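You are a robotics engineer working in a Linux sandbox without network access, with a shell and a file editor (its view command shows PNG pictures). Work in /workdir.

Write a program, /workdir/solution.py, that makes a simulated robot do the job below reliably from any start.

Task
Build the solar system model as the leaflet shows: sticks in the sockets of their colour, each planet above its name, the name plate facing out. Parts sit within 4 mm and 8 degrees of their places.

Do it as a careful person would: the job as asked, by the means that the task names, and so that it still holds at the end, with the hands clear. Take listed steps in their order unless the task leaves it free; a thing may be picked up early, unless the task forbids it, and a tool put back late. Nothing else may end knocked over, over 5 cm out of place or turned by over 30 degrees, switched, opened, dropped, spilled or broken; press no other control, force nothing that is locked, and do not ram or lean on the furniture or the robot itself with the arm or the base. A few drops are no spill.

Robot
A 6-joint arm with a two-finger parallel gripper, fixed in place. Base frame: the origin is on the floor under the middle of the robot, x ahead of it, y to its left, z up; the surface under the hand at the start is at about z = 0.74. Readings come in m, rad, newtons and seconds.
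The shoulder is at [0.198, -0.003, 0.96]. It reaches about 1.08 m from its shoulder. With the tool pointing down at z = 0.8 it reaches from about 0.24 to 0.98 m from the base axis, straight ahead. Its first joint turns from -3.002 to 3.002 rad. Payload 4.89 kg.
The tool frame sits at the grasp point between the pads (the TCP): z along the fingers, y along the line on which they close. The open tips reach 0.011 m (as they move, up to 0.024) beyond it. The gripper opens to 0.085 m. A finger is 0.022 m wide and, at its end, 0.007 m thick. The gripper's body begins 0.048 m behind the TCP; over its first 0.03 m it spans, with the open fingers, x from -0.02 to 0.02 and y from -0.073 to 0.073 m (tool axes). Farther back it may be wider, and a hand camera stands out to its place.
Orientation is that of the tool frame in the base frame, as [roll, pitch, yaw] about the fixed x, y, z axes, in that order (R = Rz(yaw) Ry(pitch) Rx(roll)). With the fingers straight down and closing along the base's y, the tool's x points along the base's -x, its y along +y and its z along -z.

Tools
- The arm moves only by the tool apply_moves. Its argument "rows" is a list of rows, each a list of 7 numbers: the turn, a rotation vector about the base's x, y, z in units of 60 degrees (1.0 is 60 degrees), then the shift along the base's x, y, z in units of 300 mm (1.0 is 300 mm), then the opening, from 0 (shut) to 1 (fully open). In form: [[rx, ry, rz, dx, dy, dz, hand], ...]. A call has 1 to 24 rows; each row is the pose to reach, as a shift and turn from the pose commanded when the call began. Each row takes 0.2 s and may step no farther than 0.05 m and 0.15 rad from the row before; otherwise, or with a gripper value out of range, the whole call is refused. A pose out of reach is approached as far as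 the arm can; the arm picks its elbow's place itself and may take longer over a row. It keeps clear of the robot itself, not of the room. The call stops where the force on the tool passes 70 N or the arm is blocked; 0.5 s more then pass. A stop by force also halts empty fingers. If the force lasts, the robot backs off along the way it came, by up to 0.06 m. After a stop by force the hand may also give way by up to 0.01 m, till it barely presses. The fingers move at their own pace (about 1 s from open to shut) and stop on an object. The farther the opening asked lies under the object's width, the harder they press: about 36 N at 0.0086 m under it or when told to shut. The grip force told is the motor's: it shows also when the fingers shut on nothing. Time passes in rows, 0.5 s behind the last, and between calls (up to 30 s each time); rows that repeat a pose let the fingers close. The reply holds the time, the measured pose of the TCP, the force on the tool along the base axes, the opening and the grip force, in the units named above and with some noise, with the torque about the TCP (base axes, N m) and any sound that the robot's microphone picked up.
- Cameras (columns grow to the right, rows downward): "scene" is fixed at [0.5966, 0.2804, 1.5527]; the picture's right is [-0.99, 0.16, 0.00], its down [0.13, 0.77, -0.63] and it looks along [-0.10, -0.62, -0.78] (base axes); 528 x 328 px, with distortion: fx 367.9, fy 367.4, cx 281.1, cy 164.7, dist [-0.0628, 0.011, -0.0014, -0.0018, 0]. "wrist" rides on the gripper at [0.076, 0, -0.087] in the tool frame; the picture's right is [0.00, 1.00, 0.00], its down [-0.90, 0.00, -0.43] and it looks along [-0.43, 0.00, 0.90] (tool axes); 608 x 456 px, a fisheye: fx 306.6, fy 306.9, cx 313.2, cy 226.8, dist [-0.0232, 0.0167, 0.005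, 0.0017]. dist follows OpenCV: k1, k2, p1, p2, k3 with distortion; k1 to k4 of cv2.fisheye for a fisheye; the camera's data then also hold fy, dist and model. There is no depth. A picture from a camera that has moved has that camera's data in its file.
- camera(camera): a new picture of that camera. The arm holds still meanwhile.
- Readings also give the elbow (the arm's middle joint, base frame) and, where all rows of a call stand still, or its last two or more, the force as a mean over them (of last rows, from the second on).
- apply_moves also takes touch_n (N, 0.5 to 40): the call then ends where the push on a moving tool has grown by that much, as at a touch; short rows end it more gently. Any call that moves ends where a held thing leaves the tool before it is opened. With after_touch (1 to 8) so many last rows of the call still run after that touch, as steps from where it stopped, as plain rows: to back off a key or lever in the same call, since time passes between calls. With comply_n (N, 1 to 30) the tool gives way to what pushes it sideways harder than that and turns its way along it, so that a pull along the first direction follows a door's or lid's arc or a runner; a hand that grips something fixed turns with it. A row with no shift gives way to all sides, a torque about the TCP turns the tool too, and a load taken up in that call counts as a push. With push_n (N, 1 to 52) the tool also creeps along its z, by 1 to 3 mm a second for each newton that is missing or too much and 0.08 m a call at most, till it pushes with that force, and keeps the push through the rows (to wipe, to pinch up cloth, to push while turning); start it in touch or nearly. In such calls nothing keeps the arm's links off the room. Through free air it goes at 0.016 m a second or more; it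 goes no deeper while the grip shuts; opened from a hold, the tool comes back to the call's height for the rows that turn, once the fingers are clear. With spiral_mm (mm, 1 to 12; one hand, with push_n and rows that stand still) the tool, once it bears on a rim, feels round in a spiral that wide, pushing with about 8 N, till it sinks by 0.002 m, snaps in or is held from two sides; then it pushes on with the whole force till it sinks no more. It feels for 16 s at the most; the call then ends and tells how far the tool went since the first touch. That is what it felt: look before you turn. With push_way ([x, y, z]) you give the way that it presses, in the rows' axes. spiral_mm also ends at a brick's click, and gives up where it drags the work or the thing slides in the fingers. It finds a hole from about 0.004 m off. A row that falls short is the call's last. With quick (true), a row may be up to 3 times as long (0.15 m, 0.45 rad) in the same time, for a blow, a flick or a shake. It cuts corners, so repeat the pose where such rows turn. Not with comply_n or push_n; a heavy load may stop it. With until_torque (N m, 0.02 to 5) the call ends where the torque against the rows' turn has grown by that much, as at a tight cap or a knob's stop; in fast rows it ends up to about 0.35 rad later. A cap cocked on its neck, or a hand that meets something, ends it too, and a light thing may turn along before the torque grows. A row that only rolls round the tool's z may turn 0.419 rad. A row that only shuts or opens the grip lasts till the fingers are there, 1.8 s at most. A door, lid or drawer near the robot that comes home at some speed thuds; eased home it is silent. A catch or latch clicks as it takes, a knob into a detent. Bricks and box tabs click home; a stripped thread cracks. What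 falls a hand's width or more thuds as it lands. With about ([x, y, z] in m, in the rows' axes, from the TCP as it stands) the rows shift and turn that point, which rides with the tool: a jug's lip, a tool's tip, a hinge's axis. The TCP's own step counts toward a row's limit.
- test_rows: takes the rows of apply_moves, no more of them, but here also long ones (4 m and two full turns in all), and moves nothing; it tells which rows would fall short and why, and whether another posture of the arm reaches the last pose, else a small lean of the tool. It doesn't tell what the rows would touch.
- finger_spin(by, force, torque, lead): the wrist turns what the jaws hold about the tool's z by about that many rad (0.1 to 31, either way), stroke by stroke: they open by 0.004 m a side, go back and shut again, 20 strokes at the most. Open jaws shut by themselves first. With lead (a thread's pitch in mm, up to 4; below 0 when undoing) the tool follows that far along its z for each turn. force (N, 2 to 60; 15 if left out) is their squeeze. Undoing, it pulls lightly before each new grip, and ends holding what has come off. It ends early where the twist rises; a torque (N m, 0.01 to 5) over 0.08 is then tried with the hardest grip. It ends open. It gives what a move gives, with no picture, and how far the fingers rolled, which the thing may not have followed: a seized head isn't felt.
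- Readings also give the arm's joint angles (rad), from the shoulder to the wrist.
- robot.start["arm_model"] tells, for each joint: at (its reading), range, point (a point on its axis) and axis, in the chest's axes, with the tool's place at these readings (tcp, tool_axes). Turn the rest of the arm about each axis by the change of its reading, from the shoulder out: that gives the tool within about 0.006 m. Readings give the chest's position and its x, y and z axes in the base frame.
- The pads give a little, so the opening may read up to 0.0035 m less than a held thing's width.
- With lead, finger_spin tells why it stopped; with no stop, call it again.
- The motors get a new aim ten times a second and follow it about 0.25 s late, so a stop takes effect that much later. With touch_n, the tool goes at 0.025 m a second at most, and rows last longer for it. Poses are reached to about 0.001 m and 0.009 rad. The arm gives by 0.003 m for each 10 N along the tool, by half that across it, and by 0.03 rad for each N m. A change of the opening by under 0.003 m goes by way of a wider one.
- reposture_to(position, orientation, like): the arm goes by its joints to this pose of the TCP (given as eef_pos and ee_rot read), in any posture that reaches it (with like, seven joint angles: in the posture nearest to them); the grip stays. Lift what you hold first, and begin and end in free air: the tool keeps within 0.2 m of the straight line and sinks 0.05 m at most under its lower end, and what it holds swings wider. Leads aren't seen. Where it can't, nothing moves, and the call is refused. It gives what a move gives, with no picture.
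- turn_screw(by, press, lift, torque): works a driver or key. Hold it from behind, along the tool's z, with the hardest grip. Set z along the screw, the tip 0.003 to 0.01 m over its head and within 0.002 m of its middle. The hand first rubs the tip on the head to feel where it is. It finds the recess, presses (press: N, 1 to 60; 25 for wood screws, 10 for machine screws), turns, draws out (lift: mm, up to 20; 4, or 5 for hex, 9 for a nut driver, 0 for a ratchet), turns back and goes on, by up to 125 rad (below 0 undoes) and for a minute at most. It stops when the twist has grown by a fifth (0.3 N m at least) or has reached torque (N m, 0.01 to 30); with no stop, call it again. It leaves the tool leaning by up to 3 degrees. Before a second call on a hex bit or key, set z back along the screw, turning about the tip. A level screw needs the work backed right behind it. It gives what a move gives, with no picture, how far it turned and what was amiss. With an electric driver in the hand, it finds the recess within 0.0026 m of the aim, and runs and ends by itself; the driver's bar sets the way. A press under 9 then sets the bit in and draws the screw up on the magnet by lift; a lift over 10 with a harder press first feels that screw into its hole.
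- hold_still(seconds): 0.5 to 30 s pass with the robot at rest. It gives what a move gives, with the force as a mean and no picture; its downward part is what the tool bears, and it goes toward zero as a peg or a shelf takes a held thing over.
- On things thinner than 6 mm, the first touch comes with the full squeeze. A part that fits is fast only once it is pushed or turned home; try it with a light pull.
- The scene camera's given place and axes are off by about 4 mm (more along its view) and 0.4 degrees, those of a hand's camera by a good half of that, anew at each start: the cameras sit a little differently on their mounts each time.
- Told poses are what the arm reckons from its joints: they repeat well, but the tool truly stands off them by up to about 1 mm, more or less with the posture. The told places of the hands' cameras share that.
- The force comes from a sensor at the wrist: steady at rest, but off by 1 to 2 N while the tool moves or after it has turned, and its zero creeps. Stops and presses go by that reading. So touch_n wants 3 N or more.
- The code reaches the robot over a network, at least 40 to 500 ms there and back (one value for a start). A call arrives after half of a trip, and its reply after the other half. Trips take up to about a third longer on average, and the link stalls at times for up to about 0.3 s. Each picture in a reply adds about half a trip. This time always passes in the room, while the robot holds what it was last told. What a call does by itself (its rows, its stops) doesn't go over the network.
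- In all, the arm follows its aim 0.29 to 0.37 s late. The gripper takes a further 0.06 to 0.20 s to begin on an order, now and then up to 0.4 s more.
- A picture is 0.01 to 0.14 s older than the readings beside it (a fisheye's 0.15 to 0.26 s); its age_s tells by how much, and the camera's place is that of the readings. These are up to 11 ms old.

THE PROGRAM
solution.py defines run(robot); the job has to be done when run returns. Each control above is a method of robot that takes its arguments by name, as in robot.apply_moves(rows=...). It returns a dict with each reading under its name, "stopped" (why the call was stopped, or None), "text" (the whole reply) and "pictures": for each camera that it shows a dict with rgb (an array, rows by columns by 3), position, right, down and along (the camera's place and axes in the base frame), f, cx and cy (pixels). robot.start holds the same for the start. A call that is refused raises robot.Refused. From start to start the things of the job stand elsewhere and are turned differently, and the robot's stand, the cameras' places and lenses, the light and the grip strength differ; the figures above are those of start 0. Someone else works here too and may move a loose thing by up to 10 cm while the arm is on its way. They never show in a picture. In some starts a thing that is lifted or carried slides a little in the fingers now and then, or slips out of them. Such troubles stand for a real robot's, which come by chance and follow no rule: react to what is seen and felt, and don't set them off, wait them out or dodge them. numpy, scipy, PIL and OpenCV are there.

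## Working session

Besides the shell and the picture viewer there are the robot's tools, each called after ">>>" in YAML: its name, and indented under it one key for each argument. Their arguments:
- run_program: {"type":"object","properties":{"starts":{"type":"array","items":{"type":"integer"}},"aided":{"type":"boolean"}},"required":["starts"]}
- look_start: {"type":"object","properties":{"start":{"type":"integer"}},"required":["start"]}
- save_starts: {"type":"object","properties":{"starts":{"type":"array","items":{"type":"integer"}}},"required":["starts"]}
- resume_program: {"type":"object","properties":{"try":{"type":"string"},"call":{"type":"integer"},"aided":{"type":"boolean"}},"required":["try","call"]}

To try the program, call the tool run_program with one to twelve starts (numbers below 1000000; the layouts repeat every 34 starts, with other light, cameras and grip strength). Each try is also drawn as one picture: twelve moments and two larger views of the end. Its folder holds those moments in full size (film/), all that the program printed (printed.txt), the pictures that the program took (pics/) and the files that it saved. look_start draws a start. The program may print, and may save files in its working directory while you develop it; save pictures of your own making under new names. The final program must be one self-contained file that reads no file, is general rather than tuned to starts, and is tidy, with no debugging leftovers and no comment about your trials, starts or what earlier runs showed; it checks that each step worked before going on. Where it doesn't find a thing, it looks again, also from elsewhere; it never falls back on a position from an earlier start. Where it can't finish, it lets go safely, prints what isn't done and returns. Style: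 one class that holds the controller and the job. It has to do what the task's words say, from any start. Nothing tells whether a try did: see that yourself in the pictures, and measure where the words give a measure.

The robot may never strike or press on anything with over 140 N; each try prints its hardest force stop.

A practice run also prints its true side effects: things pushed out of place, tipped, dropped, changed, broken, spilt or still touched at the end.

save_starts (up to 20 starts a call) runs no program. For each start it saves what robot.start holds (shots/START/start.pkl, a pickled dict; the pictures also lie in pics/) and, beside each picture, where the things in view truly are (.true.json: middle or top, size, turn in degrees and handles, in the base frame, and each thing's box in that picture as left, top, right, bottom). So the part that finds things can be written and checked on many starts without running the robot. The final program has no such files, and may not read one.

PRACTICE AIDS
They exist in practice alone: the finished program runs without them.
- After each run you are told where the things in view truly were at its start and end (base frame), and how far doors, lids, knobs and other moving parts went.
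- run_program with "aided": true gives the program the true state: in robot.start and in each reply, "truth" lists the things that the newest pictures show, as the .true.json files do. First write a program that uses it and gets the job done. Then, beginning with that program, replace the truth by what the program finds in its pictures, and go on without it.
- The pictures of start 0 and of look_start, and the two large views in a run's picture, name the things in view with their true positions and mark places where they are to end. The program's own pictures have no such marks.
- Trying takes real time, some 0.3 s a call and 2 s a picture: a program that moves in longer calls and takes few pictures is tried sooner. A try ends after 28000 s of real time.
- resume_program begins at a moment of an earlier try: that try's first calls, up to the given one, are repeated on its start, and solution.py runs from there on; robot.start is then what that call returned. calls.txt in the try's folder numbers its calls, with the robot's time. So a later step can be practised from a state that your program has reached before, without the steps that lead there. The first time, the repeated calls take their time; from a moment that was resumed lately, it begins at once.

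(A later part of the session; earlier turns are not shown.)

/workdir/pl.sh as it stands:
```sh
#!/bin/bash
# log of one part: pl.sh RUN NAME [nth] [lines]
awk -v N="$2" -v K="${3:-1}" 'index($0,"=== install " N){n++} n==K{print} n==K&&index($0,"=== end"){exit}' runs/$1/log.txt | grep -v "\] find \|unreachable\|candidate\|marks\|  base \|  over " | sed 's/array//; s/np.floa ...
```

```bash
cd /workdir; sed -n 1,330p core.py
```

```text
"""Builds the solar system model in the order of its leaflet.

The hand camera finds the things on the table by colour and measures them by fitting their known
outlines to its pictures. Grips and routes are chosen against a simple model of the table top.
Every part is measured again in the hand, lowered until it is felt to sit, and looked at afterwards.
Lengths are in metres and angles in radians, unless a line says otherwise.
"""
import heapq
from itertools import islice, product
from types import SimpleNamespace as Bag

import cv2
import numpy as np
from scipy import ndimage
from scipy.spatial.transform import Rotation

UP = np.array([0.0, 0.0, 1.0])
TABLE_Z, BOARD_Z, DISC_Z, RIM_Z, SOCKET_FLOOR_Z, SLOT_Z = 0.740, 0.748, 0.756, 0.778, 0.758, 0.768
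OVERVIEW_Z = 1.07
TIME_LIMIT = 5400
FULL_GAP, PAD_HALF = 0.085, 0.011
PITCHES = np.radians(np.arange(-60, 36, 5))
CAMERA = np.array([0.076, 0.0, -0.087])
RIGID = (0.001, 0.001, 0.001)

# Where a part is offered to its place, one spot after another, along and across the pads.
# The name plate takes half steps, across its slot first.
OFFERS = 0.002 * np.array([(0, 0), (1, 0), (-1, 0), (0, 1), (0, -1), (2, 0), (-2, 0),
                           (1, 1), (-1, -1), (1, -1), (-1, 1)])

# Colours as (log red/green, log blue/green), measured from the colour of the table top.
TABLE_TINT = (-0.04, -0.10)
COLOURS = dict(
    table=(0.0, 0.0), wood=(0.24, -0.26), navy=(-0.01, 0.39), paper=(0.06, 0.01), cloth=(-0.45, 0.30),
    red=(0.98, -0.06), yellow=(0.22, -1.35), green=(-0.52, -0.55), blue=(-0.34, 0.68), white=(0.07, 0.01),
    grey=(0.075, 0.02), cream=(0.13, -0.18), ocean=(-0.55, 0.57), rust=(0.99, -0.23), brown=(0.43, -0.39),
    gold=(0.21, -0.80), teal=(-0.64, 0.04), purple=(0.26, 0.82), orange=(0.58, -1.08), ivory=(0.12, -0.08),
    land=(-0.58, -0.40), sand=(0.20, -0.18), hole=(0.30, -0.39))
VIVID = 0.9
SECOND_SHADE = dict(white="ivory", ocean="land", brown="sand")

# The base, in its own frame: name -> (orbit radius, bearing in degrees, colour of socket and stick).
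SOCKETS = dict(
    Mercury=(0.054, 247.5, "red"), Mars=(0.080, 292.5, "red"), Venus=(0.062, 22.5, "yellow"),
    Earth=(0.070, 157.5, "yellow"), Jupiter=(0.090, 67.5, "green"), Saturn=(0.099, 202.5, "green"),
    Uranus=(0.108, 337.5, "blue"), Neptune=(0.117, 112.5, "blue"), Sun=(0.0, 0.0, "white"))
DISC_RADIUS, SLOT_Y = 0.135, -0.116

# The parts. Sticks: colour -> (radius, length). Balls: name -> (colour, radius, depth of the hole).
STICKS = dict(red=(0.004, 0.05), yellow=(0.004, 0.07), green=(0.004, 0.09), blue=(0.004, 0.11), white=(0.006, 0.13))
BALLS = dict(
    Mercury=("grey", 0.011, 0.012), Mars=("rust", 0.0125, 0.012), Venus=("cream", 0.014, 0.012),
    Earth=("ocean", 0.015, 0.012), Jupiter=("brown", 0.024, 0.012), Saturn=("gold", 0.019, 0.012),
    Uranus=("teal", 0.0175, 0.012), Neptune=("purple", 0.017, 0.012), Sun=("orange", 0.028, 0.017))
BANDED = ("Venus", "Jupiter", "Saturn", "Uranus", "Neptune")
DULL = ("Mercury", "Venus", "Jupiter")
STICK_BEVEL, FLAT_RADIUS, COLLAR_RADIUS, COLLAR_DROP = 0.0006, 0.0062, 0.0227, 0.0045
RING_OUTER, RING_INNER, RING_THICKNESS = 0.0297, 0.0197, 0.005
PLATE = np.array([0.070, 0.005, 0.034])

# The other things on the table, each in its own frame.
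SIZES = dict(table=(1.2, 0.8), rack=(0.20, 0.22), tray=(0.24, 0.30), bin=(0.215, 0.272))
CUPS = [("green", -0.075, 0.025), ("yellow", -0.025, 0.025), ("blue", 0.025, 0.025), ("red", 0.075, 0.025),
        ("yellow", -0.075, -0.03), ("blue", -0.025, -0.03), ("red", 0.025, -0.03), ("green", 0.075, -0.03),
        ("white", 0.0, 0.08)]
PEGS = [(x, y) for x in (-0.08, 0.0, 0.08) for y in (-0.055, 0.0245, 0.11)]
CUP_Z, PEG_Z, HOLDER_Y, HOLDER_Z, PEDESTAL_Y, BIN_Z = 0.766, 0.768, -0.085, 0.760, -0.113, 0.83
LEAFLET_WIDTH, LEAFLET_HEIGHT, LEAFLET_LEAN = 0.42, 0.30, 0.524


def run(robot):
    ModelBuilder(robot).build()


class ModelBuilder:
    """The controller and the job."""

    def __init__(self, robot):
        self.robot = robot
        self.reading = robot.start
        self.opening = min(robot.start["finger_gap"], FULL_GAP)
        self.arm = self.arm_lengths(robot.start)
        self.mount = np.zeros(6)
        self.tint = np.array(TABLE_TINT, np.float32)
        self.shapes = {name: self.thing_spheres(name) for name in ("table", "base", "rack", "tray", "leaflet", "bin")}
        self.things = {}
        self.parts = []
        self.held = None

    # ------------------------------------------------------------------ geometry

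    @staticmethod
    def altered(bag, **changes):
        return Bag(**{**vars(bag), **changes})

    @staticmethod
    def unit(v):
        v = np.asarray(v, float)
        return v / (np.linalg.norm(v, axis=-1, keepdims=True) + 1e-12)

    @staticmethod
    def wrap(angle):
        return (angle + np.pi) % (2 * np.pi) - np.pi

    @staticmethod
    def spin(angle):
        c, s = np.cos(angle), np.sin(angle)
        return np.array([[c, -s, 0], [s, c, 0], [0, 0, 1.0]])

    @staticmethod
    def turn(vector):
        return cv2.Rodrigues(np.asarray(vector, float))[0]

    @staticmethod
    def turn_vector(matrix):
        return Rotation.from_matrix(matrix).as_rotvec()

    def swing(self, a, b):
        """The least rotation that takes direction a to direction b."""
        axis = np.cross(a, b)
        if np.linalg.norm(axis) < 1e-9:
            axis = np.cross(a, [0.6, 0.8, 0.0]) * 1e-3 * (np.dot(a, b) < 0)
        return self.turn(self.unit(axis) * np.arccos(np.clip(np.dot(a, b), -1, 1)))

    def downward(self, heading, pitch=0.0):
        """Tool axes with the camera facing the heading and the fingers raised that way by pitch."""
        c, s = np.cos(pitch), np.sin(pitch)
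        return self.spin(heading) @ np.array([[-c, 0, s], [0, 1, 0], [-s, 0, -c]])

    def place_in(self, pose, points):
        """Points given in the frame of a thing at pose (x, y, yaw, rise), in the base frame."""
        return np.asarray(points, float) @ self.spin(pose[2]).T + [pose[0], pose[1], pose[3]]

    @staticmethod
    def apart(pose, other):
        """How far two poses of a thing differ, about its rim."""
        return np.linalg.norm((pose - other)[:3] * [1, 1, 0.1])

    def local(self, name, points):
        pose = self.things[name]
        return (np.asarray(points, float) - [pose[0], pose[1], pose[3]]) @ self.spin(pose[2])

    @staticmethod
    def socket_spot(name, z):
        radius, bearing, _ = SOCKETS[name]
        return np.array([radius * np.cos(np.radians(bearing)), radius * np.sin(np.radians(bearing)), z])

    @staticmethod
    def corners(width, depth, z, y=0.0):
        return np.array([[a * width / 2, y + b * depth / 2, z] for a, b in ((-1, -1), (1, -1), (1, 1), (-1, 1))])

    @staticmethod
    def leaflet_spots(across, up):
        across, up = np.broadcast_arrays(across, up)
        spots = [across, up * np.sin(LEAFLET_LEAN), TABLE_Z + 0.004 + up * np.cos(LEAFLET_LEAN)]
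        return np.stack(spots, -1).reshape(-1, 3)

    # Outlines are rows of (point, tangent, weight) and run counter-clockwise as the camera sees them.

    def arc(self, centre, axis, radius, count, toward=None, half=np.pi):
        u = np.asarray((0.31, 0.9, 0.3) if toward is None else toward, float)
        u = self.unit(u - axis * (u @ axis))
        v = axis[[1, 2, 0]] * u[[2, 0, 1]] - axis[[2, 0, 1]] * u[[1, 2, 0]]
        a = half * ((2 * np.arange(count)[:, None] + 1) / count - 1)
        return np.hstack([centre + radius * (np.cos(a) * u + np.sin(a) * v), np.cos(a) * v - np.sin(a) * u,
                          np.ones((count, 1))])

    def line(self, a, b, count):
        t = np.linspace(0.08, 0.92, count)[:, None]
        return np.hstack([a + t * (b - a), np.tile(np.append(self.unit(b - a), 1.0), (count, 1))])

    def polygon(self, corners, count):
        return np.vstack([self.line(a, b, count) for a, b in zip(corners, np.roll(corners, -1, 0))])

    def ball_outline(self, centre, radius, eye, count=48):
        ratio = radius / np.linalg.norm(eye - centre)
        axis = self.unit(eye - centre)
        return self.arc(centre + axis * radius * ratio, axis, radius * np.sqrt(1 - ratio ** 2), count)

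    def rod_outline(self, foot, top, radius, eye, count=12, ends=(True, True)):
        axis = self.unit(top - foot)
        front = self.unit(eye - foot - axis * ((eye - foot) @ axis))
        side = np.cross(axis, front) * radius
        pieces = [self.line(foot + side, top + side, count), self.line(top - side, foot - side, count)]
        for end, out, wanted in ((foot, -axis, ends[0]), (top, axis, ends[1])):
            if wanted:
                sign = 1.0 if (eye - end) @ out > 0 else -1.0
                pieces.append(self.arc(end, sign * out, radius, 8, -sign * front, 1.1))
        return np.vstack(pieces)


    def box_outline(self, centre, axes, size, sides):
        """The outline of a box whose faces on these sides (signs along its axes) are turned to the camera."""
        signs = np.array([(1, 1, -1), (1, -1, -1), (1, -1, 1), (-1, -1, 1), (-1, 1, 1), (-1, 1, -1)])
        corners = signs * sides * size / 2
        return self.polygon(centre + corners[::-int(np.prod(sides))] @ axes.T, 10)
    # ------------------------------------------------------------------ what is in the way

    @staticmethod
    def finger_reach(gap):
        """How far the finger tips reach beyond the TCP at this gap."""
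        return np.sqrt(0.0575 ** 2 - (gap / 2 - 0.0057) ** 2) - 0.033

    def hand_boxes(self, gap):
        """The hand as rounded boxes in the tool frame: rows of (low corner, high corner, rounding)."""
        y, z = gap / 2, self.finger_reach(gap)
        finger = np.array([
            [-0.011, y, z - 0.012, 0.011, y + 0.0075, z, 0],
            [-0.011, y, z - 0.038, 0.011, y + 0.015, z - 0.012, 0],
            [-0.0195, y, z - 0.058, 0.0195, y + 0.033, z - 0.038, 0],
            [-0.0195, 0, z - 0.075, 0.0195, min(y + 0.05, 0.075), z - 0.058, 0]])
        other = finger[:, [0, 4, 2, 3, 1, 5, 6]] * [1, -1, 1, 1, -1, 1, 1]
        body = [[-0.02, -0.074, -0.097, 0.02, 0.074, z - 0.075, 0],
                [-0.055, -0.022, -0.11, 0.04, 0.022, -0.072, 0],
                [0.04, -0.01, -0.118, 0.08, 0.01, -0.092, 0],
                [0.074, -0.008, -0.105, 0.093, 0.008, -0.086, 0.009],
                [0, 0, -0.26, 0, 0, -0.11, 0.043]]
        return np.vstack([finger, other, body])

    @staticmethod
    def chain(a, b, radius, spacing=None):
        a, b = np.asarray(a, float), np.asarray(b, float)
        count = int(np.linalg.norm(b - a) / (spacing or radius)) + 2
        return np.column_stack([np.linspace(a, b, count), np.full(count, radius)])

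    def loop(self, corners, radius, spacing=None):
        return np.vstack([self.chain(a, b, radius, spacing) for a, b in zip(corners, np.roll(corners, -1, 0))])

    def hoop(self, centre, axis, radius, thickness, count):
        spots = self.arc(np.asarray(centre, float), axis, radius, count)[:, :3]
        return np.column_stack([spots, np.full(count, thickness)])

    def thing_spheres(self, name):
        """A thing on the table as spheres (x, y, z, radius) in its own frame."""
        if name == "base":
            spheres = [self.hoop([0, 0, DISC_Z - 0.008], UP, DISC_RADIUS - 0.007, 0.008, 130),
                       self.loop(self.corners(0.074, 0.009, SLOT_Z - 0.004, SLOT_Y), 0.004)]
            for socket in SOCKETS:
                radius = 0.009 if socket == "Sun" else 0.006
                spheres += [self.hoop(self.socket_spot(socket, RIM_Z - down), UP, radius, 0.0033, 10)
                            for down in (0.003, 0.009, 0.016)]
        elif name == "rack":
            spheres = [self.loop(self.corners(0.192, 0.212, BOARD_Z - 0.004), 0.004),
                       self.loop(self.corners(0.076, 0.009, HOLDER_Z - 0.004, HOLDER_Y), 0.004)]
            spheres += [self.hoop([x, y, CUP_Z - down], UP, STICKS[colour][0] + 0.002, 0.0033, 10)
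                        for colour, x, y in CUPS for down in (0.003, 0.01)]
        elif name == "tray":
            spheres = [self.loop(self.corners(0.232, 0.292, BOARD_Z - 0.004), 0.004),
                       self.hoop([0, PEDESTAL_Y, BOARD_Z + 0.004], UP, 0.019, 0.004, 30),
                       self.hoop([0, PEDESTAL_Y, BOARD_Z + 0.009], UP, 0.013, 0.005, 16)]
            spheres += [self.chain([x, y, BOARD_Z], [x, y, PEG_Z - 0.003], 0.0038) for x, y in PEGS]
        elif name == "bin":
            width, depth = SIZES["bin"]
            spheres = [self.loop(self.corners(width - 0.008, depth - 0.008, z), 0.007, 0.009)
                       for z in np.arange(BIN_Z - 0.004, TABLE_Z, -0.014)]
            spheres += [self.chain([x, -0.09, BIN_Z - 0.01], [x, 0.09, BIN_Z - 0.01], 0.035) for x in (-0.06, 0, 0.06)]
        elif name == "leaflet":
            across = np.linspace(-0.5, 0.5, 44) * (LEAFLET_WIDTH - 0.006)
            sheet = self.leaflet_spots(across, np.linspace(0, LEAFLET_HEIGHT, 32)[:, None]) + [0, 0.007, -0.003]
            spheres = [np.column_stack([sheet, np.full(len(sheet), 0.009)])]
        else:
            spheres = [np.empty((0, 4))]
        return np.vstack(spheres)

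    def part_spheres(self, part):
        centre, (along, _, axis) = part.centre, part.axes.T
        if part.kind == "stick":
            half = axis * (part.half - part.radius / 2)
            return self.chain(centre - half, centre + half, part.radius * 1.08)
        if part.kind == "ring":
            return self.hoop(centre, axis, RING_OUTER - 0.003, 0.0035, 48)
        if part.kind == "plate":
            rim = self.corners(PLATE[0] - 0.004, PLATE[2] - 0.004, 0)[:, :2] @ [along, axis]
            return self.loop(centre + rim, 0.003)
        return np.array([[*centre, COLLAR_RADIUS if part.name == "Saturn" else part.radius]])

    def obstacles(self, *left_out):
        """All that is known to stand on the table, but for the things and parts named, as spheres."""
        spheres = [np.empty((0, 4))]
        for name, pose in self.things.items():
            if name not in left_out:
                own = self.shapes[name]
                spheres.append(np.column_stack([self.place_in(pose, own[:, :3]), own[:, 3]]))
        for part in self.parts:
            if part.centre is not None and part.name not in left_out and not self.is_held(part):
                spheres.append(self.part_spheres(part))
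        return np.vstack(spheres)

    def inside(self, name, points):
        """How far within a thing's footprint the points lie."""
        spots = self.local(name, points)[..., :2]
        if name == "base":
            return DISC_RADIUS - np.linalg.norm(spots, axis=-1)
        if name == "leaflet":
            return ([LEAFLET_WIDTH / 2, 0.095] - np.abs(spots - [0, 0.095])).min(-1)
        return (np.array(SIZES[name]) / 2 - np.abs(spots)).min(-1)

    def ground(self, points):
        """The height of the surface under the points."""
        height = np.full(np.shape(points)[:-1], TABLE_Z)
        for name, z in (("leaflet", TABLE_Z + 0.003), ("rack", BOARD_Z), ("tray", BOARD_Z), ("base", DISC_Z)):
            if name in self.things:
                height = np.where(self.inside(name, points) > 0, z, height)
        return height

    @staticmethod
    def clearance(position, axes, boxes, spheres, limit=0.04):
        """The least distance between the boxes, carried at this pose, and the spheres."""
        spots = (spheres[:, :3] - position) @ axes
        pad = boxes[:, 6:] + limit
        near = ((spots + spheres[:, 3:] > (boxes[:, :3] - pad).min(0))
                & (spots - spheres[:, 3:] < (boxes[:, 3:6] + pad).max(0))).all(1)
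        if not near.any():
            return limit
        spots = spots[near, None]
        out = np.maximum(boxes[:, :3] - spots, spots - boxes[:, 3:6])
        distance = np.linalg.norm(np.maximum(out, 0), axis=2) + np.minimum(out.max(2), 0)
        return min(limit, (distance - boxes[:, 6] - spheres[near, 3:]).min())

    def headroom(self, position, axes, boxes):
        """The least height of the boxes, carried at this pose, over the surfaces under them."""
        picks = np.array([[a, b, c] for a in (0, 3) for b in (1, 4) for c in (2, 5)])
        spots = position + boxes[:, picks] @ axes.T
        return (spots[..., 2] - boxes[:, 6:] - self.ground(spots)).min()

    # ------------------------------------------------------------------ the arm

    @property
    def position(self):
        return np.array(self.reading["eef_pos"], float)
```

```bash
cd /workdir; ./pl.sh 029_start201 "Mercury" 1 40; echo ......; ./pl.sh 029_start201 "Mercury" 3 150
```

```text
[398s v45] === install Mercury
[404s v46] refit Mercury 1 [ 0.0925 -0.437 0.7499] [-0.111 0.1104 -0.9877] True 0.7503 0.5463
[409s v47] refit Mercury 2 [ 0.0926 -0.437 0.7496] [-0.1816 0.1378 -0.9737] True 0.7598 0.4756
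[416s v48] refit Mercury 1 [ 0.0927 -0.4374 0.7499] [-0.0387 0.172 -0.9843] True 0.6945 0.5407
[421s v49] refit Mercury 2 [ 0.0927 -0.4373 0.7498] [-0.1699 0.0785 -0.9823] True 0.6902 0.4837
[475s v58] refit Mercury 1 [ 0.0926 -0.4373 0.7499] [-0.0501 0.107 -0.993 ] True 0.6830 0.5480
[480s v59] refit Mercury 2 [ 0.0926 -0.4372 0.7499] [-0.0501 0.107 -0.993 ] True 0.7332 0.4847
[487s v60] refit Mercury 1 [ 0.0929 -0.4373 0.7499] [-0.0387 0.172 -0.9843] True 0.7007 0.5104
[492s v61] refit Mercury 2 [ 0.0929 -0.4371 0.7499] [-0.111 0.1104 -0.9877] True 0.6740 0.5060
[510s v67] refit Mercury 1 [ 0.0926 -0.4371 0.7497] [-0.1307 0.0287 -0.991 ] True 0.7472 0.4786
[515s v68] refit Mercury 2 [ 0.0925 -0.4371 0.7502] [-0.1307 0.0287 -0.991 ] True 0.7981 0.4836
[522s v69] refit Mercury 1 [ 0.0928 -0.4371 0.7498] [-0.1307 0.0287 -0.991 ] True 0.6219 0.5414
[527s v70] refit Mercury 2 [ 0.0925 -0.4368 0.7498] [-0.1699 0.0785 -0.9823] True 0.6253 0.4918
[544s v76] refit Mercury 1 [ 0.0927 -0.4372 0.7498] [-0.0501 0.107 -0.993 ] True 0.8528 0.5224
[549s v77] refit Mercury 2 [ 0.0927 -0.4371 0.7501] [-0.111 0.1104 -0.9877] True 0.8214 0.4964
[556s v78] refit Mercury 1 [ 0.0932 -0.4373 0.7499] [-0.111 0.1104 -0.9877] True 0.7118 0.5366
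[561s v79] refit Mercury 2 [ 0.0933 -0.4371 0.7494] [-0.111 0.1104 -0.9877] True 0.7461 0.4998
[577s v85] refit Mercury 1 [ 0.0923 -0.4372 0.7499] [-0.1816 0.1378 -0.9737] True 0.6618 0.4845
[582s v86] refit Mercury 2 [ 0.0924 -0.4371 0.7498] [-0.1816 0.1378 -0.9737] True 0.7640 0.4518
[582s v86] === end Mercury False real 734
......
[1307s v198] === install Mercury
[1313s v199] refit Mercury 1 [ 0.0927 -0.4378 0.7499] [-0.1103 0.1715 -0.979 ] True 0.6679 0.5696
[1315s v200] refit Mercury 2 [ 0.0926 -0.4378 0.7504] [-0.1816 0.1378 -0.9737] True 0.7381 0.5325
[1323s v201] refit Mercury 1 [ 0.0928 -0.4372 0.75 ] [-0.084 0.2267 -0.9703] True 0.6488 0.6292
[1326s v202] refit Mercury 2 [ 0.0929 -0.437 0.7497] [-0.1816 0.1378 -0.9737] True 0.7187 0.5270
[1380s v211] refit Mercury 1 [ 0.0926 -0.4371 0.7499] [-0.1307 0.0287 -0.991 ] True 0.7905 0.4586
[1385s v212] refit Mercury 2 [ 0.0925 -0.4371 0.7505] [-0.1699 0.0785 -0.9823] True 0.7275 0.4557
[1392s v213] refit Mercury 1 [ 0.0925 -0.4372 0.7498] [-0.0501 0.107 -0.993 ] True 0.6150 0.5397
[1398s v214] refit Mercury 2 [ 0.0926 -0.4371 0.7502] [-0.111 0.1104 -0.9877] True 0.7307 0.5192
[1411s v220] refit Mercury 1 [ 0.0929 -0.4369 0.7498] [-0.0501 0.107 -0.993 ] True 0.6927 0.4956
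[1416s v221] refit Mercury 2 [ 0.0928 -0.437 0.7499] [-0.111 0.1104 -0.9877] True 0.7693 0.4740
[1423s v222] refit Mercury 1 [ 0.0926 -0.437 0.7499] [-0.0501 0.107 -0.993 ] True 0.6412 0.5267
[1428s v223] refit Mercury 2 [ 0.0927 -0.4371 0.7498] [-0.1307 0.0287 -0.991 ] True 0.6643 0.5098
[1442s v229] refit Mercury 1 [ 0.0927 -0.4371 0.7497] [-0.111 0.1104 -0.9877] True 0.6859 0.5585
[1448s v230] refit Mercury 2 [ 0.0925 -0.4369 0.7498] [-0.1699 0.0785 -0.9823] True 0.5935 0.4840
[1458s v231] refit Mercury 3 [ 0.0925 -0.4369 0.7498] [-0.1699 0.0785 -0.9823] True 0.7327 0.4577
[1472s v231] grip Mercury [ 0.0943 -0.4268 0.7677] (([-0.516 , 0.0891, 0. ]), (-1.7418060378466313)) room 0.0099 gap 0.0340 direct False [ 0.866 -0. -0.5 ]
[1472s v232] hover [ 0.093 -0.4375 0.7498] [ 0.0004 -0.0005 -0. ] [-0.1699 0.0785 -0.9823] 0.7430 0.3731
[1472s v232] joint [ 0.0004 -0.0002 0.0001] 0.6993 0.7588 0.3690
[1476s v232] at grip [ 0.0001 0.0002 -0.0002] [0.1, 0.4, 0.6]
[1478s v232] shut 0.0217 [-0.1, 0.4, 1.1]
[1489s v232] set down Mercury True [ 0.7315 -0.1115 0.786 ] (([ 1.0313, -0.1818, 0. ]), (-1.7453292519943293)) 0.0024 [-0.9823 -0.1808 0.0484]
[1493s v232] down [ 0.0002 -0.0007 0.0007] [0.5, -0.3, 1.2] False
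[1501s v233] refit Mercury 1 [ 0.7356 -0.0931 0.7752] [-0.0106 0.9985 0.0529] False 0.5833 0.2417
[1509s v234] refit Mercury 2 [ 0.7354 -0.0935 0.7739] [-0.2225 0.8111 -0.541 ] True 0.7812 0.2615
[1528s v234] grip Mercury [ 0.7354 -0.0935 0.7941] (([0., 0., 0.]), (-1.303033734918003)) room 0.0052 gap 0.0340 direct False [ 0.7431 -0. -0.6691]
[1528s v235] hover [ 0.7354 -0.0932 0.7739] [-0. 0.0003 -0. ] [-0.2225 0.8111 -0.541 ] 0.8333 0.2889
[1528s v235] joint [ 0. 0.0002 -0.0002] 0.8281 0.8333 0.2977
[1533s v235] at grip [-0.0001 0.0005 0.0002] [-0.1, -0.1, 0.8]
[1534s v235] shut 0.0217 [-0.2, -0.3, 0.4]
[1541s v235] set down Mercury True [ 0.7568 -0.1636 0.7884] (([ 0.825 , -0.1455, 0. ]), (-1.7453292519943298)) 0.0012 [-0.9648 0. 0.263 ]
[1545s v235] down [ 0. -0.0005 -0.0005] [-0.2, 0.7, 0.0] False
[1553s v236] refit Mercury 1 [ 0.7595 -0.1474 0.774 ] [0.1679 0.95 0.2632] False 0.8750 0.3814
[1560s v237] refit Mercury 2 [ 0.7594 -0.1479 0.7722] [0.1806 0.9828 0.0383] True 0.8646 0.3291
[1566s v237] grip Mercury [ 0.762 -0.1338 0.7865] (([-0.7725, 0.1419, 0. ]), (1.38908356924847)) room 0.0010 gap 0.0340 direct False [-0.5736 0. -0.8192]
[1566s v238] hover [ 0.759 -0.1491 0.7722] [-0.0004 -0.0012 -0. ] [0.1806 0.9828 0.0383] 0.8333 0.5496
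[1566s v238] joint [-0.0005 -0.0009 0.0005] 0.7555 0.8542 0.5342
[1570s v238] at grip [-0.0004 -0.0001 0.0007] [0.3, -0.1, 0.8]
[1572s v238] shut 0.0217 [0.4, 1.6, 2.6]
[1609s v238] set down Mercury False [0.8038 0.0408 0.768 ] (([0.529 , 0.3054, 0. ]), (2.0943951023931953)) 0.0297 [0.1358 0. 0.9907]
[1613s v238] down [ 0.0001 -0.0002 -0.0006] [0.4, -0.8, -0.6] True
[1621s v239] refit Mercury 1 [0.8007 0.0491 0.7498] [0. 0. 1.] False 0.6128 0.7299
[1624s v240] refit Mercury 2 [0.8005 0.0496 0.7475] [0. 0. 1.] False 0.7974 0.6351
[1634s v241] refit Mercury 3 [0.8005 0.0496 0.7474] [0. 0. 1.] False 0.8219 0.5965
[1639s v242] refit Mercury 4 [0.8006 0.0497 0.7474] [0. 0. 1.] False 0.8554 0.5508
[1644s v243] refit Mercury 5 [0.8006 0.0497 0.7473] [0. 0. 1.] False 0.8551 0.5444
[1644s v243] clear away Sun
[1653s v243] grip Sun [ 0.5107 -0.2892 0.8992] (([0., 0., 0.]), (0.26179938779914946)) room 0.0211 gap 0.0680 direct True [ 0. 0. -1.]
[1653s v244] hover [ 0.5102 -0.2889 0.8972] [-0.0005 0.0003 -0. ] [0. 0. 1.] 0.9583 0.4067
[1658s v244] at grip [-0.0001 -0.0002 0.0002] [-0.5, 0.3, 1.0]
[1660s v244] shut 0.0549 [-0.5, 0.6, 1.0]
[1669s v244] set down Sun False [ 0.1572 -0.6282 0.7705] (([0., 0., 0.]), (0.34906585039886595)) 0.0400 [0. 0. 1.]
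[1674s v244] down [-0.0001 -0.0004 -0.0032] [0.8, 0.2, 0.6] False
[1688s v245] refit Mercury 1 [0.7996 0.0492 0.7498] [0. 0. 1.] False 0.6099 0.6672
[1691s v246] refit Mercury 2 [0.8001 0.0497 0.7476] [0. 0. 1.] False 0.7588 0.5683
[1696s v247] refit Mercury 3 [0.8004 0.0499 0.7473] [0. 0. 1.] False 0.8344 0.5985
[1706s v248] refit Mercury 4 [0.8005 0.0497 0.7474] [0. 0. 1.] False 0.8309 0.5821
[1710s v249] refit Mercury 5 [0.8006 0.0497 0.7474] [0. 0. 1.] False 0.8319 0.5612
[1715s v249] grip Mercury [0.8006 0.0497 0.7655] (([0., 0., 0.]), (-1.3089969389957479)) room 0.0111 gap 0.0340 direct True [ 0. 0. -1.]
[1715s v250] hover [0.8008 0.0501 0.7474] [ 0.0002 0.0005 -0. ] [0. 0. 1.] 0.9109 0.5938
[1715s v250] joint [ 0.0001 0.0003 -0.0002] 0.8525 0.9072 0.5956
[1719s v250] at grip [-0.0003 -0.0005 -0.0007] [-0.3, -0.7, 0.3]
[1721s v250] shut 0.0211 [-0.2, -0.1, 0.6]
[1730s v250] seat Mercury [ 0.4866 -0.2414 0.8213] (([0., 0., 0.]), (-1.832595714594046)) room 0.0066
[1730s v251] held [-0.0003 0.0004 0.0019] [-0. -0. 0.] 0.7066 0.5967 | 1.1009 1.3033
[1730s v251] support [ 0.0001 0.0002 -0. ] [-0.0041 0.0018 1. ] 0.7709 0.3214
[1736s v251] touch [-0.0001 -0.0004 -0.0036] [0.1, 0.7, 0.2]
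[1741s v252] check Mercury [0.0003 0.0005 0. ] [0. 0. 1.] 0.9167 0.5641
[1741s v252] === end Mercury True real 2600
```

```bash
cd /workdir; cat src/70_hand.py
```

```text
    # ------------------------------------------------------------------ taking hold

    @staticmethod
    def grip_spots(part, axes):
        """Points to have between the pads: rows of (point, how far the tips may pass it, if it is near the top)."""
        along, _, axis = axes.T
        if part.kind == "stick":
            downs = [0.015] + [0.009, 0.003, *np.arange(0.023, part.half + 0.004, 0.008)] * int(abs(axis[2]) < 0.9)
            deepest = min(0.018, 2 * part.half - 0.04)
            return [(part.centre + (part.half - down) * axis, deepest, 0.005 < down < 0.02) for down in downs]
        if part.kind == "plate":
            others = [(part.centre + shift * along, 0.005, False) for shift in (0, 0.022, -0.022)]
            return [(part.centre + (part.half - 0.007) * axis, 0.012, True)] + others
        widest = part.centre - COLLAR_DROP * axis * (part.name == "Saturn")
        return [(widest, 0.018 if part.kind == "ball" else 0.006, True)]

    def gripping_boxes(self, width, gap):
        """The room that the hand takes while it shuts from this gap to this width."""
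        return np.vstack([self.hand_boxes(width), self.hand_boxes(gap)[:8]])

    def grip_sides(self, part, axes):
        """The directions along which the pads get a firm hold of a part, each with the part's width that way."""
        def both_ways(direction, width):
            direction = self.unit(direction * [1, 1, abs(direction[2]) > 0.12])
            return [(direction, width), (-direction, width)] if abs(direction[2]) < 0.5 else []

        if part.kind == "plate":
            return [side for direction, width in zip(axes.T, PLATE) for side in both_ways(direction, width)]
        level = [self.spin(np.arctan2(axes[1, 2], axes[0, 2]) + np.radians(angle))[:, 1] for angle in range(0, 360, 15)]
        if part.name == "Saturn":
            slants = np.arccos(level @ axes[:, 2])
            rims = COLLAR_RADIUS * np.sin(slants) + COLLAR_DROP * np.outer([1, -1], np.cos(slants))
            return list(zip(level, np.maximum(rims, part.radius).sum(0)))
        sides = [(way, 2 * part.radius) for way in level if part.kind == "ball" or abs(axes[:, 2] @ way) < 0.15]
        return sides + (both_ways(axes[:, 2], 2 * part.half) if part.kind == "stick" and part.half < 0.037 else [])

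    @staticmethod
    def rolls(part):
        """Whether a part is round enough to roll any way."""
        return part.kind == "ball" and part.name != "Saturn"

    def ends_of_grip(self, part, tool, inner, tips, near_top):
        """What can be done with a part whose axes in the hand are these: rows of (cost, upward, direct).

        Upward is the direction in the hand that will point up, and direct means straight to the part's place.
        Tips are the corners of a finger tip, from the part's centre. Only a grip near the top can stand a part up."""
        def lean(upward):
            pitch = np.arctan2(-upward[0], -upward[2])
            return abs(pitch) if PITCHES[0] - 0.03 < pitch < PITCHES[-1] + 0.03 and abs(upward[1]) < 0.3 else np.inf

        _, flat, axis = inner.T
        if part.kind != "ball" or part.axes[2, 2] > 0.999:
            ends = [(lean(axis), axis, True), (4 + lean(axis), axis, False)] if near_top else []
            if part.kind == "stick":
                flat = self.unit(np.cross(axis, [0, 1, 0]) if abs(axis[1]) < 0.3 else tool[2] * [1, 0, 1])
            if part.kind in ("stick", "plate"):
                ends += [(9 + 3 * lean(side) - 100 * min((tips @ side).min() + 0.003, 0), side, False)
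                         for side in (flat, -flat)]
            return [end for end in ends if end[0] < np.inf]
        pitches = np.linspace(PITCHES[0], PITCHES[-1], 96)
        upwards = np.column_stack([-np.sin(pitches), 0 * pitches, -np.cos(pitches)])
        tilts = np.arccos(np.clip(upwards @ axis, -1, 1))
        upright = tilts < 0.6 * np.arcsin(FLAT_RADIUS / part.radius)
        on_cup = ~upright & self.rolls(part)
        hole_hidden, tips_too_low = tilts < 1.3, (upwards @ tips.T).min(1) < 0.0012 - part.radius
        costs = np.where(upright, 8 * tilts, 3 + 4 * tilts) + 0.5 * np.abs(pitches)
        costs += np.where(on_cup, 10 * hole_hidden, 99 * tips_too_low)
        return [(costs.min(), upwards[costs.argmin()], False)]

    def grips(self, part):
        """The ways to take hold of a part, as options."""
        options = []
        for axes in [part.axes] + [part.axes * [1, -1, -1]] * (part.kind in ("stick", "ring")):
            for across, width in self.grip_sides(part, axes):
                boxes = {gap: self.gripping_boxes(width, gap) for gap in (width + 0.012, width + 0.006)}
                for position, tool, held, cost in self.grips_across(part, axes, across, width):
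                    options += [Bag(position=position, axes=tool, gap=gap, boxes=boxes[gap], held=held,
                                    cost=cost + 0.7 * rank) for rank, gap in enumerate(boxes)]
        return options

    def grips_across(self, part, axes, across, width):
        """The grips whose pads shut along one direction: rows of (position, axes, how the part is held, cost)."""
        heading, sag = np.arctan2(-across[0], across[1]), abs(across[2]) * (width / 2 + 0.012)
        roll = self.swing(self.spin(heading)[:, 1], across)
        awkward = 0.5 * (width > 0.06) + 8 * (part.name == "Saturn" and abs(axes[:, 2] @ across) > 0.15)
        for number, (spot, deepest, near_top) in enumerate(self.grip_spots(part, axes)):
            spot = spot - across * ((spot - part.centre) @ across)
            extra = awkward + bool(number) * (0.3 + 10 * np.linalg.norm(spot - part.centre))
            for pitch in PITCHES if near_top else PITCHES[::2]:
                tool = roll @ self.downward(heading, pitch)
                for aside, depth, penalty in self.pad_spots(part, spot - sag * UP, deepest, pitch):
                    position = spot - tool @ [aside, 0, self.finger_reach(width) - depth]
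                    tips = (spot - part.centre) @ tool + [(edge - aside, 0, depth) for edge in (-PAD_HALF, PAD_HALF)]
                    for cost, upward, direct in self.ends_of_grip(part, tool, tool.T @ axes, tips, near_top):
                        held = Bag(part=part, centre=(part.centre - position) @ tool, axes=tool.T @ axes, width=width,
                                   spot=(spot - position) @ tool, upward=upward, direct=direct)
                        yield position, tool, held, cost + (abs(pitch) + penalty + extra)

    def pad_spots(self, part, spot, deepest, pitch):
        """Where on the pads a point can be taken with the tips above ground: rows of (aside, from the tip, cost)."""
        height, slope = spot[2] - self.ground(spot) - 0.0012, abs(np.sin(pitch)) + 1e-9
        from_edge = PAD_HALF if part.kind == "ball" else np.clip(height / (2 * slope), 0, PAD_HALF)
        aside = np.sign(pitch) * (PAD_HALF - from_edge)
        most = min(deepest, (height - from_edge * slope) / np.cos(pitch))
        if most > 0.005:
            return [(aside, most, 0.0), (aside, 0.004, 0.8)] + [(aside, (most + 0.004) / 2, 0.3)] * int(most > 0.01)
        return [(aside, most, 0.0)] if most > (0.0035 if part.kind == "ball" else 0.0003) else []

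    def clears_ground(self, option):
        return self.headroom(option.position, option.axes, option.boxes) > 0.001

    def usable_grips(self, part, grips):
        """The grips, best first, that clear the table and let the hand get to the part's place too."""
        seat_rooms = {}

        def room(grip, spheres):
            here, key = self.room(grip, spheres) if self.clears_ground(grip) else -1.0, self.grip_key(grip.held)
            if here > 0 and grip.held.direct and key not in seat_rooms:
                seat_rooms[key] = max(self.room(option, spheres) for option in self.seat_options(grip.held))
            return min(here, 2 * seat_rooms.get(key, 1.0) - 0.002) if grip.held.direct else here

        return self.ranked(grips, self.obstacles(part.name), room=room)

    @staticmethod
    def grip_key(held):
        """The same for all grips that have a part alike in the hand."""
        return tuple(np.round([*held.centre, *held.axes[:, 2], *held.axes[:, 1] * (held.part.kind == "plate")], 3))

    def strokes(self, part, spheres):
        """Pushes on the end of a lying stick that bring it more into the open: rows of (gain, end, axis, stroke)."""
        if part.kind != "stick" or abs(part.axes[2, 2]) > 0.3:
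            return []
        around = spheres[spheres[:, 2] + spheres[:, 3] > part.centre[2]]

        def room(a, b):
            return (np.linalg.norm(np.linspace(a, b, 12)[:, None, :2] - around[:, :2], axis=2) - around[:, 3]).min(1)

        strokes = []
        for axis in (part.axes[:, 2], -part.axes[:, 2]):
            end, far = part.centre - part.half * axis, part.centre + part.half * axis
            along, before = self.unit(axis * [1, 1, 0]), room(end, far)
            for angle, length in product((-0.6, -0.3, 0, 0.3, 0.6), (0.025, 0.04, 0.06)):
                stroke = length * self.spin(angle) @ along
                new_far = end + along * (stroke @ along + np.sqrt(4 * part.half ** 2 - (length * np.sin(angle)) ** 2))
                after = room(end + stroke, new_far)
                free = min(after.min(), room(far, new_far).min()) > min(before.min(), part.radius) - 0.003
                if free and self.inside("table", np.array([end + stroke, new_far])).min() > 0.03:
                    strokes.append((min(after.max(), 0.05) - before.max(), end, along, stroke))
        return [stroke for stroke in strokes if stroke[0] > 0.008]

    def nudge(self, part):
        """Pushes a lying stick into the open with the shut fingers. Tells whether there was a way to."""
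        spheres, boxes, options = self.obstacles(part.name), self.hand_boxes(0), []
        for gain, end, along, stroke in self.strokes(part, spheres):
            for quarter, share in product(range(4), (-1, -0.5, 0, 0.5, 1)):
                axes = self.downward(np.arctan2(along[1], along[0]) + quarter * np.pi / 2)
                deep, wide = (0.0075, PAD_HALF) if quarter % 2 else (PAD_HALF, 0.0075)
                position = end - (deep + 0.005) * along + share * (wide - 0.001) * np.cross(UP, along)
                position[2] = max(self.ground(end) + 0.002, end[2] - part.radius) + self.finger_reach(0)
                if all(self.clearance(spot, axes, boxes, spheres) > 0.001 and self.headroom(spot, axes, boxes) > 0.001
                       for spot in np.linspace(position, position + stroke, 7)):
                    cost = abs(share) - 200 * gain
                    options.append(Bag(position=position, axes=axes, gap=0, boxes=boxes, cost=cost, stroke=stroke))
        option = self.go_over(self.ranked(options, spheres, ample=0.003), 0.03)
        if option is None:
            return False
        self.note("nudge", part.name, option.position, option.stroke, option.room)
        if self.slide(option.position, step=0.004, rest=1, touch_n=4):
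            self.slide(option.position + option.stroke, step=0.003, touch_n=4)
            part.centre = part.centre + 0.7 * (self.position - option.position)
            self.slide(self.position - 0.003 * self.unit(option.stroke))
        self.slide(self.position + 0.03 * UP, step=0.008)
        return True

    def overhangs(self, other, part):
        """Whether the other part would be lifted along with this one."""
        upper, lower = self.part_spheres(other)[:, None], self.part_spheres(part)
        apart = np.linalg.norm(upper[..., :2] - lower[:, :2], axis=2) - upper[..., 3] - lower[:, 3]
        return other.kind != "stick" and ((apart < -0.003) & (upper[..., 2] > lower[:, 2] + lower[:, 3])).any()

    def hindered(self, part):
        """The options that other parts rule out, if they leave no room at a part's place or none to take it."""
        grips = self.grips(part)
        direct = {self.grip_key(grip.held): grip for grip in grips if grip.held.direct}
        places = [self.altered(option, cost=grip.cost)
                  for grip in direct.values() for option in self.seat_options(grip.held)]
        if places and not any(self.ranked(places, self.obstacles(part.name), 0.0015)):
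            return places
        if any(self.usable_grips(part, grips)):
            return []
        return [grip for grip in grips if not grip.held.direct and self.clears_ground(grip)]

    def blockers(self, part):
        """The fewest parts that have to go before this one can be put in its place, the last in the leaflet first."""
        others = [other for other in self.parts if other is not part and other.centre is not None]
        spheres = [self.part_spheres(other) for other in others]
        options = self.ranked(self.hindered(part), self.obstacles(*(other.name for other in self.parts)))
        choices = [(option.cost, [other for other, own in zip(others, spheres) if self.room(option, own) < 0.002])
                   for option in islice(options, 0, 1500, 3)]

        def with_load(blocking):
            names = {other.name for other in blocking}
            for other in self.parts:
                if other.done and self.support(other) and self.support(other).name in names:
                    names.add(other.name)
            return [other for other in reversed(self.parts) if other.name in names]

        blocking = min(choices, key=lambda choice: choice[0] + 5 * len(with_load(choice[1])), default=(0, []))[1]
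        return with_load(blocking + [other for other in others if self.overhangs(other, part)])

    def level_axes(self):
        """The tool's axes with its lean taken out."""
        return self.swing(self.axes[:, 2], -UP) @ self.axes

    def measure_below(self, part):
        """Measures the part under the open hand. Gives it as it lies now, or None if it is not where it was."""
        view, turn = self.look(), (0.01, 0.01, 0.03)
        alone = max((self.fit_part(part, [view], (off, off, 0.0002), turn, 2 * off) for off in (0.001, 0.003)),
                    key=self.score)
        self.note("  hover", alone.centre, alone.centre - part.centre, alone.axes[:, 2], alone.share, alone.contrast)
        if not part.views:
            return alone if self.is_seen(alone) and np.linalg.norm(alone.centre - part.centre) < 0.004 else None
        joint = self.fit_part(part, part.views + [view] * 2, (0.002,) * 3, turn, 0.002)
        here = self.fit_part(joint, [view], (0.0003,) * 3, reach=0.001)
        self.note("  joint", joint.centre - part.centre, joint.share, here.share, here.contrast)
        agreed = self.is_seen(alone) and np.linalg.norm(alone.centre - joint.centre) < 0.0012
        seen = self.is_seen(here) or self.is_glimpsed(here) and joint.share > 0.6
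        return joint if agreed or seen and here.share > alone.share - 0.2 else None

    def reach_down(self, position, axes, to_ground):
        """Lowers the open hand to a grip; for a thin part, until it feels the ground. Tells whether it got there."""
< truncated lines 233-250 >
        change = fitted.axes @ part.axes.T
        spot = grip.position + grip.axes @ grip.held.spot
        position = grip.position + fitted.centre + change @ (spot - part.centre) - spot
        axes = self.spin(self.turn_vector(change)[2]) @ grip.axes
        inner = axes.T @ change @ grip.axes @ grip.held.axes
        part.centre, part.axes = fitted.centre, fitted.axes
        if self.reach_down(position, axes, spot[2] - self.ground(spot) < 0.007):
            self.set_opening(0)
            self.note("  shut", self.reading["finger_gap"], self.reading["wrist_force"])
            if max(grip.held.width - 0.004, 0.002) < self.reading["finger_gap"] < grip.held.width + 0.002:
                centre = (part.centre - self.position) @ self.axes
                self.held = self.squared(self.altered(grip.held, centre=centre, axes=inner))
            else:
                self.set_opening(grip.gap)
        part.views, part.holder = [], None
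        self.slide(self.position + 0.025 * UP, step=0.008)
        return self.still_holding()

    def squared(self, held):
        """How a part sits once the pads have centred it and turned it flat against them."""
        if held.part.kind != "ball":
            lever, axis = (held.centre - held.spot) @ held.axes, held.axes[:, 2]
            if held.part.kind == "plate" or abs(axis[1]) > 0.7:
                axis = held.axes[:, np.abs(held.axes[1]).argmax()]
            held.axes = self.swing(axis, self.unit(axis * ([0, 1, 0] if abs(axis[1]) > 0.7 else [1, 0, 1]))) @ held.axes
            held.centre = held.spot + held.axes @ lever
        held.centre[1] = 0.0
        return held

    def is_held(self, part):
        return self.held is not None and self.held.part.name == part.name

    def in_hand(self):
        """The held part, with its pose brought up to date."""
        part = self.held.part
        part.centre, part.axes = self.position + self.axes @ self.held.centre, self.axes @ self.held.axes
        return part

    def still_holding(self):
        if self.held is not None and self.reading["finger_gap"] < max(self.held.width - 0.006, 0.0015):
            self.note("lost", self.in_hand().name, self.position)
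            self.lose()
        return self.held is not None

    def lose(self):
        """Notes that the held part has left the hand. A big ball's height will not tell whether it landed upright."""
        part = self.in_hand()
        part.centre[2] = self.ground(part.centre) + part.radius
        part.doubted = part.radius - part.half < 0.001
        self.held = None

    def measure_held(self, view):
        """Measures how the held part sits in the fingers now; it may have slid down. Tells whether it was seen."""
        part, held = self.in_hand(), self.held
        pivot, turn = self.position + self.axes @ held.spot, (0.008, 0.015, 0.005)
        lower, frame = self.altered(part, centre=part.centre - 0.014 * UP), self.level_axes()
        firm = self.fit_part(part, [view], (0.0006, 0.0006, 0.0015), turn, frame=frame, pivot=pivot)
        slid = self.fit_part(lower, [view], (0.0006, 0.0006, 0.008), turn, frame=frame, pivot=pivot)
        fitted = slid if self.score(slid) > self.score(firm) + 0.12 else firm
        self.note("  held", (fitted.centre - part.centre) @ self.axes, self.turn_vector(fitted.axes @ part.axes.T) @ self.axes, fitted.share, fitted.contrast, "|", firm.share + firm.contrast, slid.share + slid.contrast)
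        if fitted.share + max(fitted.contrast, 0) < 0.55:
            return False
        held.centre, held.axes = (fitted.centre - self.position) @ self.axes, self.axes.T @ fitted.axes
        return True

    # ------------------------------------------------------------------ putting down

    def support(self, part):
        """The part that this one rests on in the model; None for the base."""
        kind = dict(ball="stick", ring="ball").get(part.kind)
        return next((other for other in self.parts if other.kind == kind and other.seat == part.seat), None)

    def seat(self, part):
        """Where a part belongs, and how far it sinks from where it may first touch."""
        base, under = self.things["base"], self.support(part)
        if part.kind == "stick":
            return self.place_in(base, self.socket_spot(part.seat, SOCKET_FLOOR_Z + part.half)), RIM_Z - SOCKET_FLOOR_Z
        if part.kind == "plate":
            return self.place_in(base, [0, SLOT_Y, SOCKET_FLOOR_Z + part.half]), SLOT_Z - SOCKET_FLOOR_Z
        if part.kind == "ring":
            return self.seat(under)[0], 0.012
        depth = BALLS[part.name][2]
        return self.seat(under)[0] + (under.half + part.half - depth) * UP, depth

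    def aim(self, part):
        """A part's place, allowing for how its support stands."""
        centre, under = self.seat(part)[0], self.support(part)
        if under is None:
            return centre
        lean = (under.kind == "stick") * under.half * (under.axes[:, 2] - UP)
        return centre + under.centre - self.seat(under)[0] + lean

    def carrying_pose(self, held, centre, axes):
        """The tool's pose nearest to these axes that has the held part upright at this place."""
        if held.part.kind == "plate":
            axes = self.spin(self.things["base"][2]) @ held.axes.T
        else:
            axes = self.swing(axes @ held.axes[:, 2], UP) @ axes
        return centre - axes @ held.centre, axes

    def seat_options(self, held):
        centre = self.seat(held.part)[0]
        boxes = self.gripping_boxes(held.width, held.width + 0.008)
        headings = [0] if held.part.kind == "plate" else np.radians(np.arange(0, 360, 15))
        pitch = np.arctan2(-held.axes[0, 2], -held.axes[2, 2])
        poses = [self.carrying_pose(held, centre, self.downward(heading, pitch)) for heading in headings]
        return [Bag(position=position, axes=axes, gap=0, boxes=boxes, cost=0) for position, axes in poses]

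    def measure_support(self, part, view):
        """Measures the base and what the part is to rest on. Tells whether they are where they were."""
        fit = self.fit([view], lambda x, eye: self.thing_outline("base", x, eye), self.things["base"],
                       [0.002, 0.002, 0.01, 0.0001], 0.003, self.part_spheres(self.in_hand()))
        self.note("  base", fit.values - self.things["base"], fit.share)
        under = self.support(part)
        if fit.share > 0.5 and (under is None or self.apart(fit.values, self.things["base"]) > 0.001):
            self.move_thing("base", fit.values)
        if under is None:
            return fit.share > 0.5
        fitted = self.fit_seated(under, [view])
        self.note("  support", fitted.centre - under.centre, fitted.axes[:, 2], fitted.share, fitted.contrast)
        if self.is_seen(fitted):
            under.centre, under.axes = fitted.centre, fitted.axes
        hidden_by_part = fitted.visible <= 12
        return self.is_seen(fitted) or hidden_by_part and fit.share > 0.5

    def fit_seated(self, part, views):
        """Fits a part that sits in the model. A stick may lean in its socket; one view hardly tells a part's height."""
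        if part.kind == "stick":
            foot = part.centre - part.half * part.axes[:, 2]
            return self.fit_part(part, views, (0.0007, 0.0007, 0.0002), (0.012, 0.012, 0.001), pivot=foot)
        if len(views) == 1:
            return self.fit_part(part, views, (0.002, 0.002, 0.0005), (0.03,) * 3)
        return self.fit_part(part, views, (0.003,) * 3, (0.1,) * 3, 0.005)

    def press_home(self, position, axes, entry):
        """Lowers the held part into its place, trying beside it where it meets a rim. Tells whether it went in."""
        ways, deep_enough = self.level_axes()[:, :2].T, 0.45 * entry
        if self.held.part.kind == "plate":
            ways, deep_enough = 0.5 * self.spin(self.things["base"][2]).T[[1, 0]], 0.25 * entry
        for aim in position + OFFERS @ ways:
            self.slide(np.append(aim[:2], self.position[2]), axes, step=0.005, rest=1)
            if self.position[2] > aim[2] + entry + 0.008:
                self.slide(aim + (entry + 0.003) * UP, axes, step=0.005, touch_n=5)
            self.note("  over", self.position - position - entry * UP, self.turn_vector(self.axes @ axes.T))
            self.slide(aim - 0.004 * UP, axes, step=0.002, touch_n=4)
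            self.note("  touch", self.position - position, self.reading["wrist_force"])
            before, left = np.inf, self.position[2] - position[2]
            while self.still_holding() and 0.0015 < left < before - 0.0015:
                self.follow([(self.position, self.axes)], rest=6, push_n=8, push_way=[0, 0, -1])
                self.note("  push", self.position - position, self.reading["wrist_force"])
                before, left = left, self.position[2] - position[2]
            if not self.still_holding():
                return False
            if left < deep_enough:
                self.slide(self.position + 0.0005 * UP)
                return True
            self.slide(self.position + max(0.005, entry + 0.003 - left) * UP, axes, step=0.005)
        return False

    def let_go(self):
        """Opens the hand a little and lifts it off the part."""
        part, width = self.in_hand(), self.held.width
        self.held = None
        self.set_opening(width + 0.008)
        top = self.part_spheres(part)[:, 2:].sum(1).max()
        self.slide(np.append(self.position[:2], max(top + 0.05, self.position[2] + 0.02)), step=0.012, rest=2)

    def insert(self, part):
        """Puts the held part in its place and lets go. Tells whether that was done."""
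        entry = self.seat(part)[1]
        sight = dict(stick=0.018 + 0.5 * part.half + part.radius, ball=part.radius, ring=0.01, plate=0)[part.kind]
        rise = entry + 0.022 + sight
        for _ in range(2):
            option = self.go_over(self.ranked(self.seat_options(self.held), self.obstacles()), rise)
            if option is None or not self.still_holding():
                return False
            self.note("seat", part.name, option.position, self.lean_and_heading(option.position, option.axes), "room", option.room)
            view = self.look()
            if not self.measure_held(view):
                return False
            position, axes = self.carrying_pose(self.held, self.aim(part) + rise * UP, self.axes)
            if position[2] > self.position[2] + 0.004 and self.slide(position, axes, step=0.01, rest=2):
                view = self.look()
            if self.measure_support(part, view):
                position, axes = self.carrying_pose(self.held, self.aim(part), self.axes)
                if self.press_home(position, axes, entry):
                    self.let_go()
                    return True
                self.slide(position + rise * UP, axes, step=0.01)
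            else:
                self.look_again()
            if not self.still_holding():
                return False
        return False

    def free_spots(self, height):
        """Places so high over the bare table with room all round, near the hand and within reach, each with a cost."""
        places = self.plane(self.things["table"], 30, 0.02, TABLE_Z + height).reshape(-1, 3)
        places = places[self.inside("table", places) > 0.08]
        spheres = self.obstacles(*self.things)
        room = (np.linalg.norm(places[:, None, :2] - spheres[:, :2], axis=2) - spheres[:, 3]).min(1, initial=1.0)
        for name in self.things.keys() - {"table"}:
            room = np.minimum(room, -self.inside(name, places) + 0.025 * (name in ("rack", "tray")))
        reach = np.linalg.norm(places[:, :2] - self.arm.hub[:2], axis=1)
        cost = (30 * np.maximum(0.09 - room, 0) + 10 * np.maximum(np.abs(reach - 0.58) - 0.17, 0) + 100 * (room < 0.05)
                + 1.5 * np.linalg.norm(places[:, :2] - self.position[:2], axis=1))
        spots = []
        for _ in range(5):
            spots.append((places[cost.argmin()], cost.min()))
            cost[np.linalg.norm(places - spots[-1][0], axis=1) < 0.06] = np.inf
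        return spots

    def leaves_handy(self, option):
        """Whether the held part, if let go at this pose, can be taken again nearly as well as in the open."""
        held = self.held
        part = self.altered(held.part, centre=option.position + option.axes @ held.centre, axes=option.axes @ held.axes)
        if part.kind == "ball":
            part.axes = self.settled(part, part.axes[:, 2])
        grips = self.grips(part)
        least = min((grip.cost for grip in grips), default=0)
        return any(self.usable_grips(part, [grip for grip in grips if grip.cost < least + 0.6]))

    def free_cups(self):
        """The held ball's places on the empty cups of the rack, each with a cost."""
        ball, spheres = self.held.part, self.obstacles(*self.things)
        centres = self.on_cups(ball)
        rooms = (np.linalg.norm(centres[:, None] - spheres[:, :3], axis=2) - spheres[:, 3]).min(1, initial=1.0)
        return [(centre, 20 * max(0.09 - room, 0) + 1000 * (centre[2] - CUP_Z - ball.radius))
                for centre, room in zip(centres, rooms) if room > ball.radius + 0.012]

    def set_down(self, use_cups):
        """Stands the held part on a free place, turned as its grip intends; a ball that would roll goes on a cup."""
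        held, options = self.held, []
        tool = self.downward(0, np.arctan2(-held.upward[0], -held.upward[2]))
        tool = self.swing(tool @ held.upward, UP) @ tool
        boxes = self.gripping_boxes(held.width, held.width + 0.008)
        unsteady = self.rolls(held.part) and self.settled(held.part, tool @ held.axes[:, 2])[2, 2] < 0.999
        cups = self.free_cups() if use_cups and unsteady else []
        for centre, cost in cups or self.free_spots(self.height_of(held.part, tool @ held.axes)):
            for heading in np.radians(np.arange(0, 360, 20)):
                axes = self.spin(heading) @ tool
                options.append(Bag(position=centre - axes @ held.centre, axes=axes, gap=0, boxes=boxes, cost=cost))
        options = list(islice(self.ranked(options, self.obstacles(), 0.001 if cups else 0.005, 0.03), 60))
        option = self.go_over(filter(self.leaves_handy, options), 0.02) or self.held and self.go_over(options, 0.02)
        if option is None:
            return False
        self.note("set down", held.part.name, bool(cups), option.position, self.lean_and_heading(option.position, option.axes), option.room, tool @ held.axes[:, 2])
        lowest = option.position - min(0.006, self.headroom(option.position, option.axes, boxes) - 0.001) * UP
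        self.slide(lowest + 0.01 * UP, step=0.004, touch_n=4)
        untouched = self.slide(lowest, step=0.001, touch_n=3)
        self.note("  down", self.position - option.position, self.reading["wrist_force"], untouched)
        if not self.still_holding() or cups and untouched:
            return False
        self.let_go()
        return True
```

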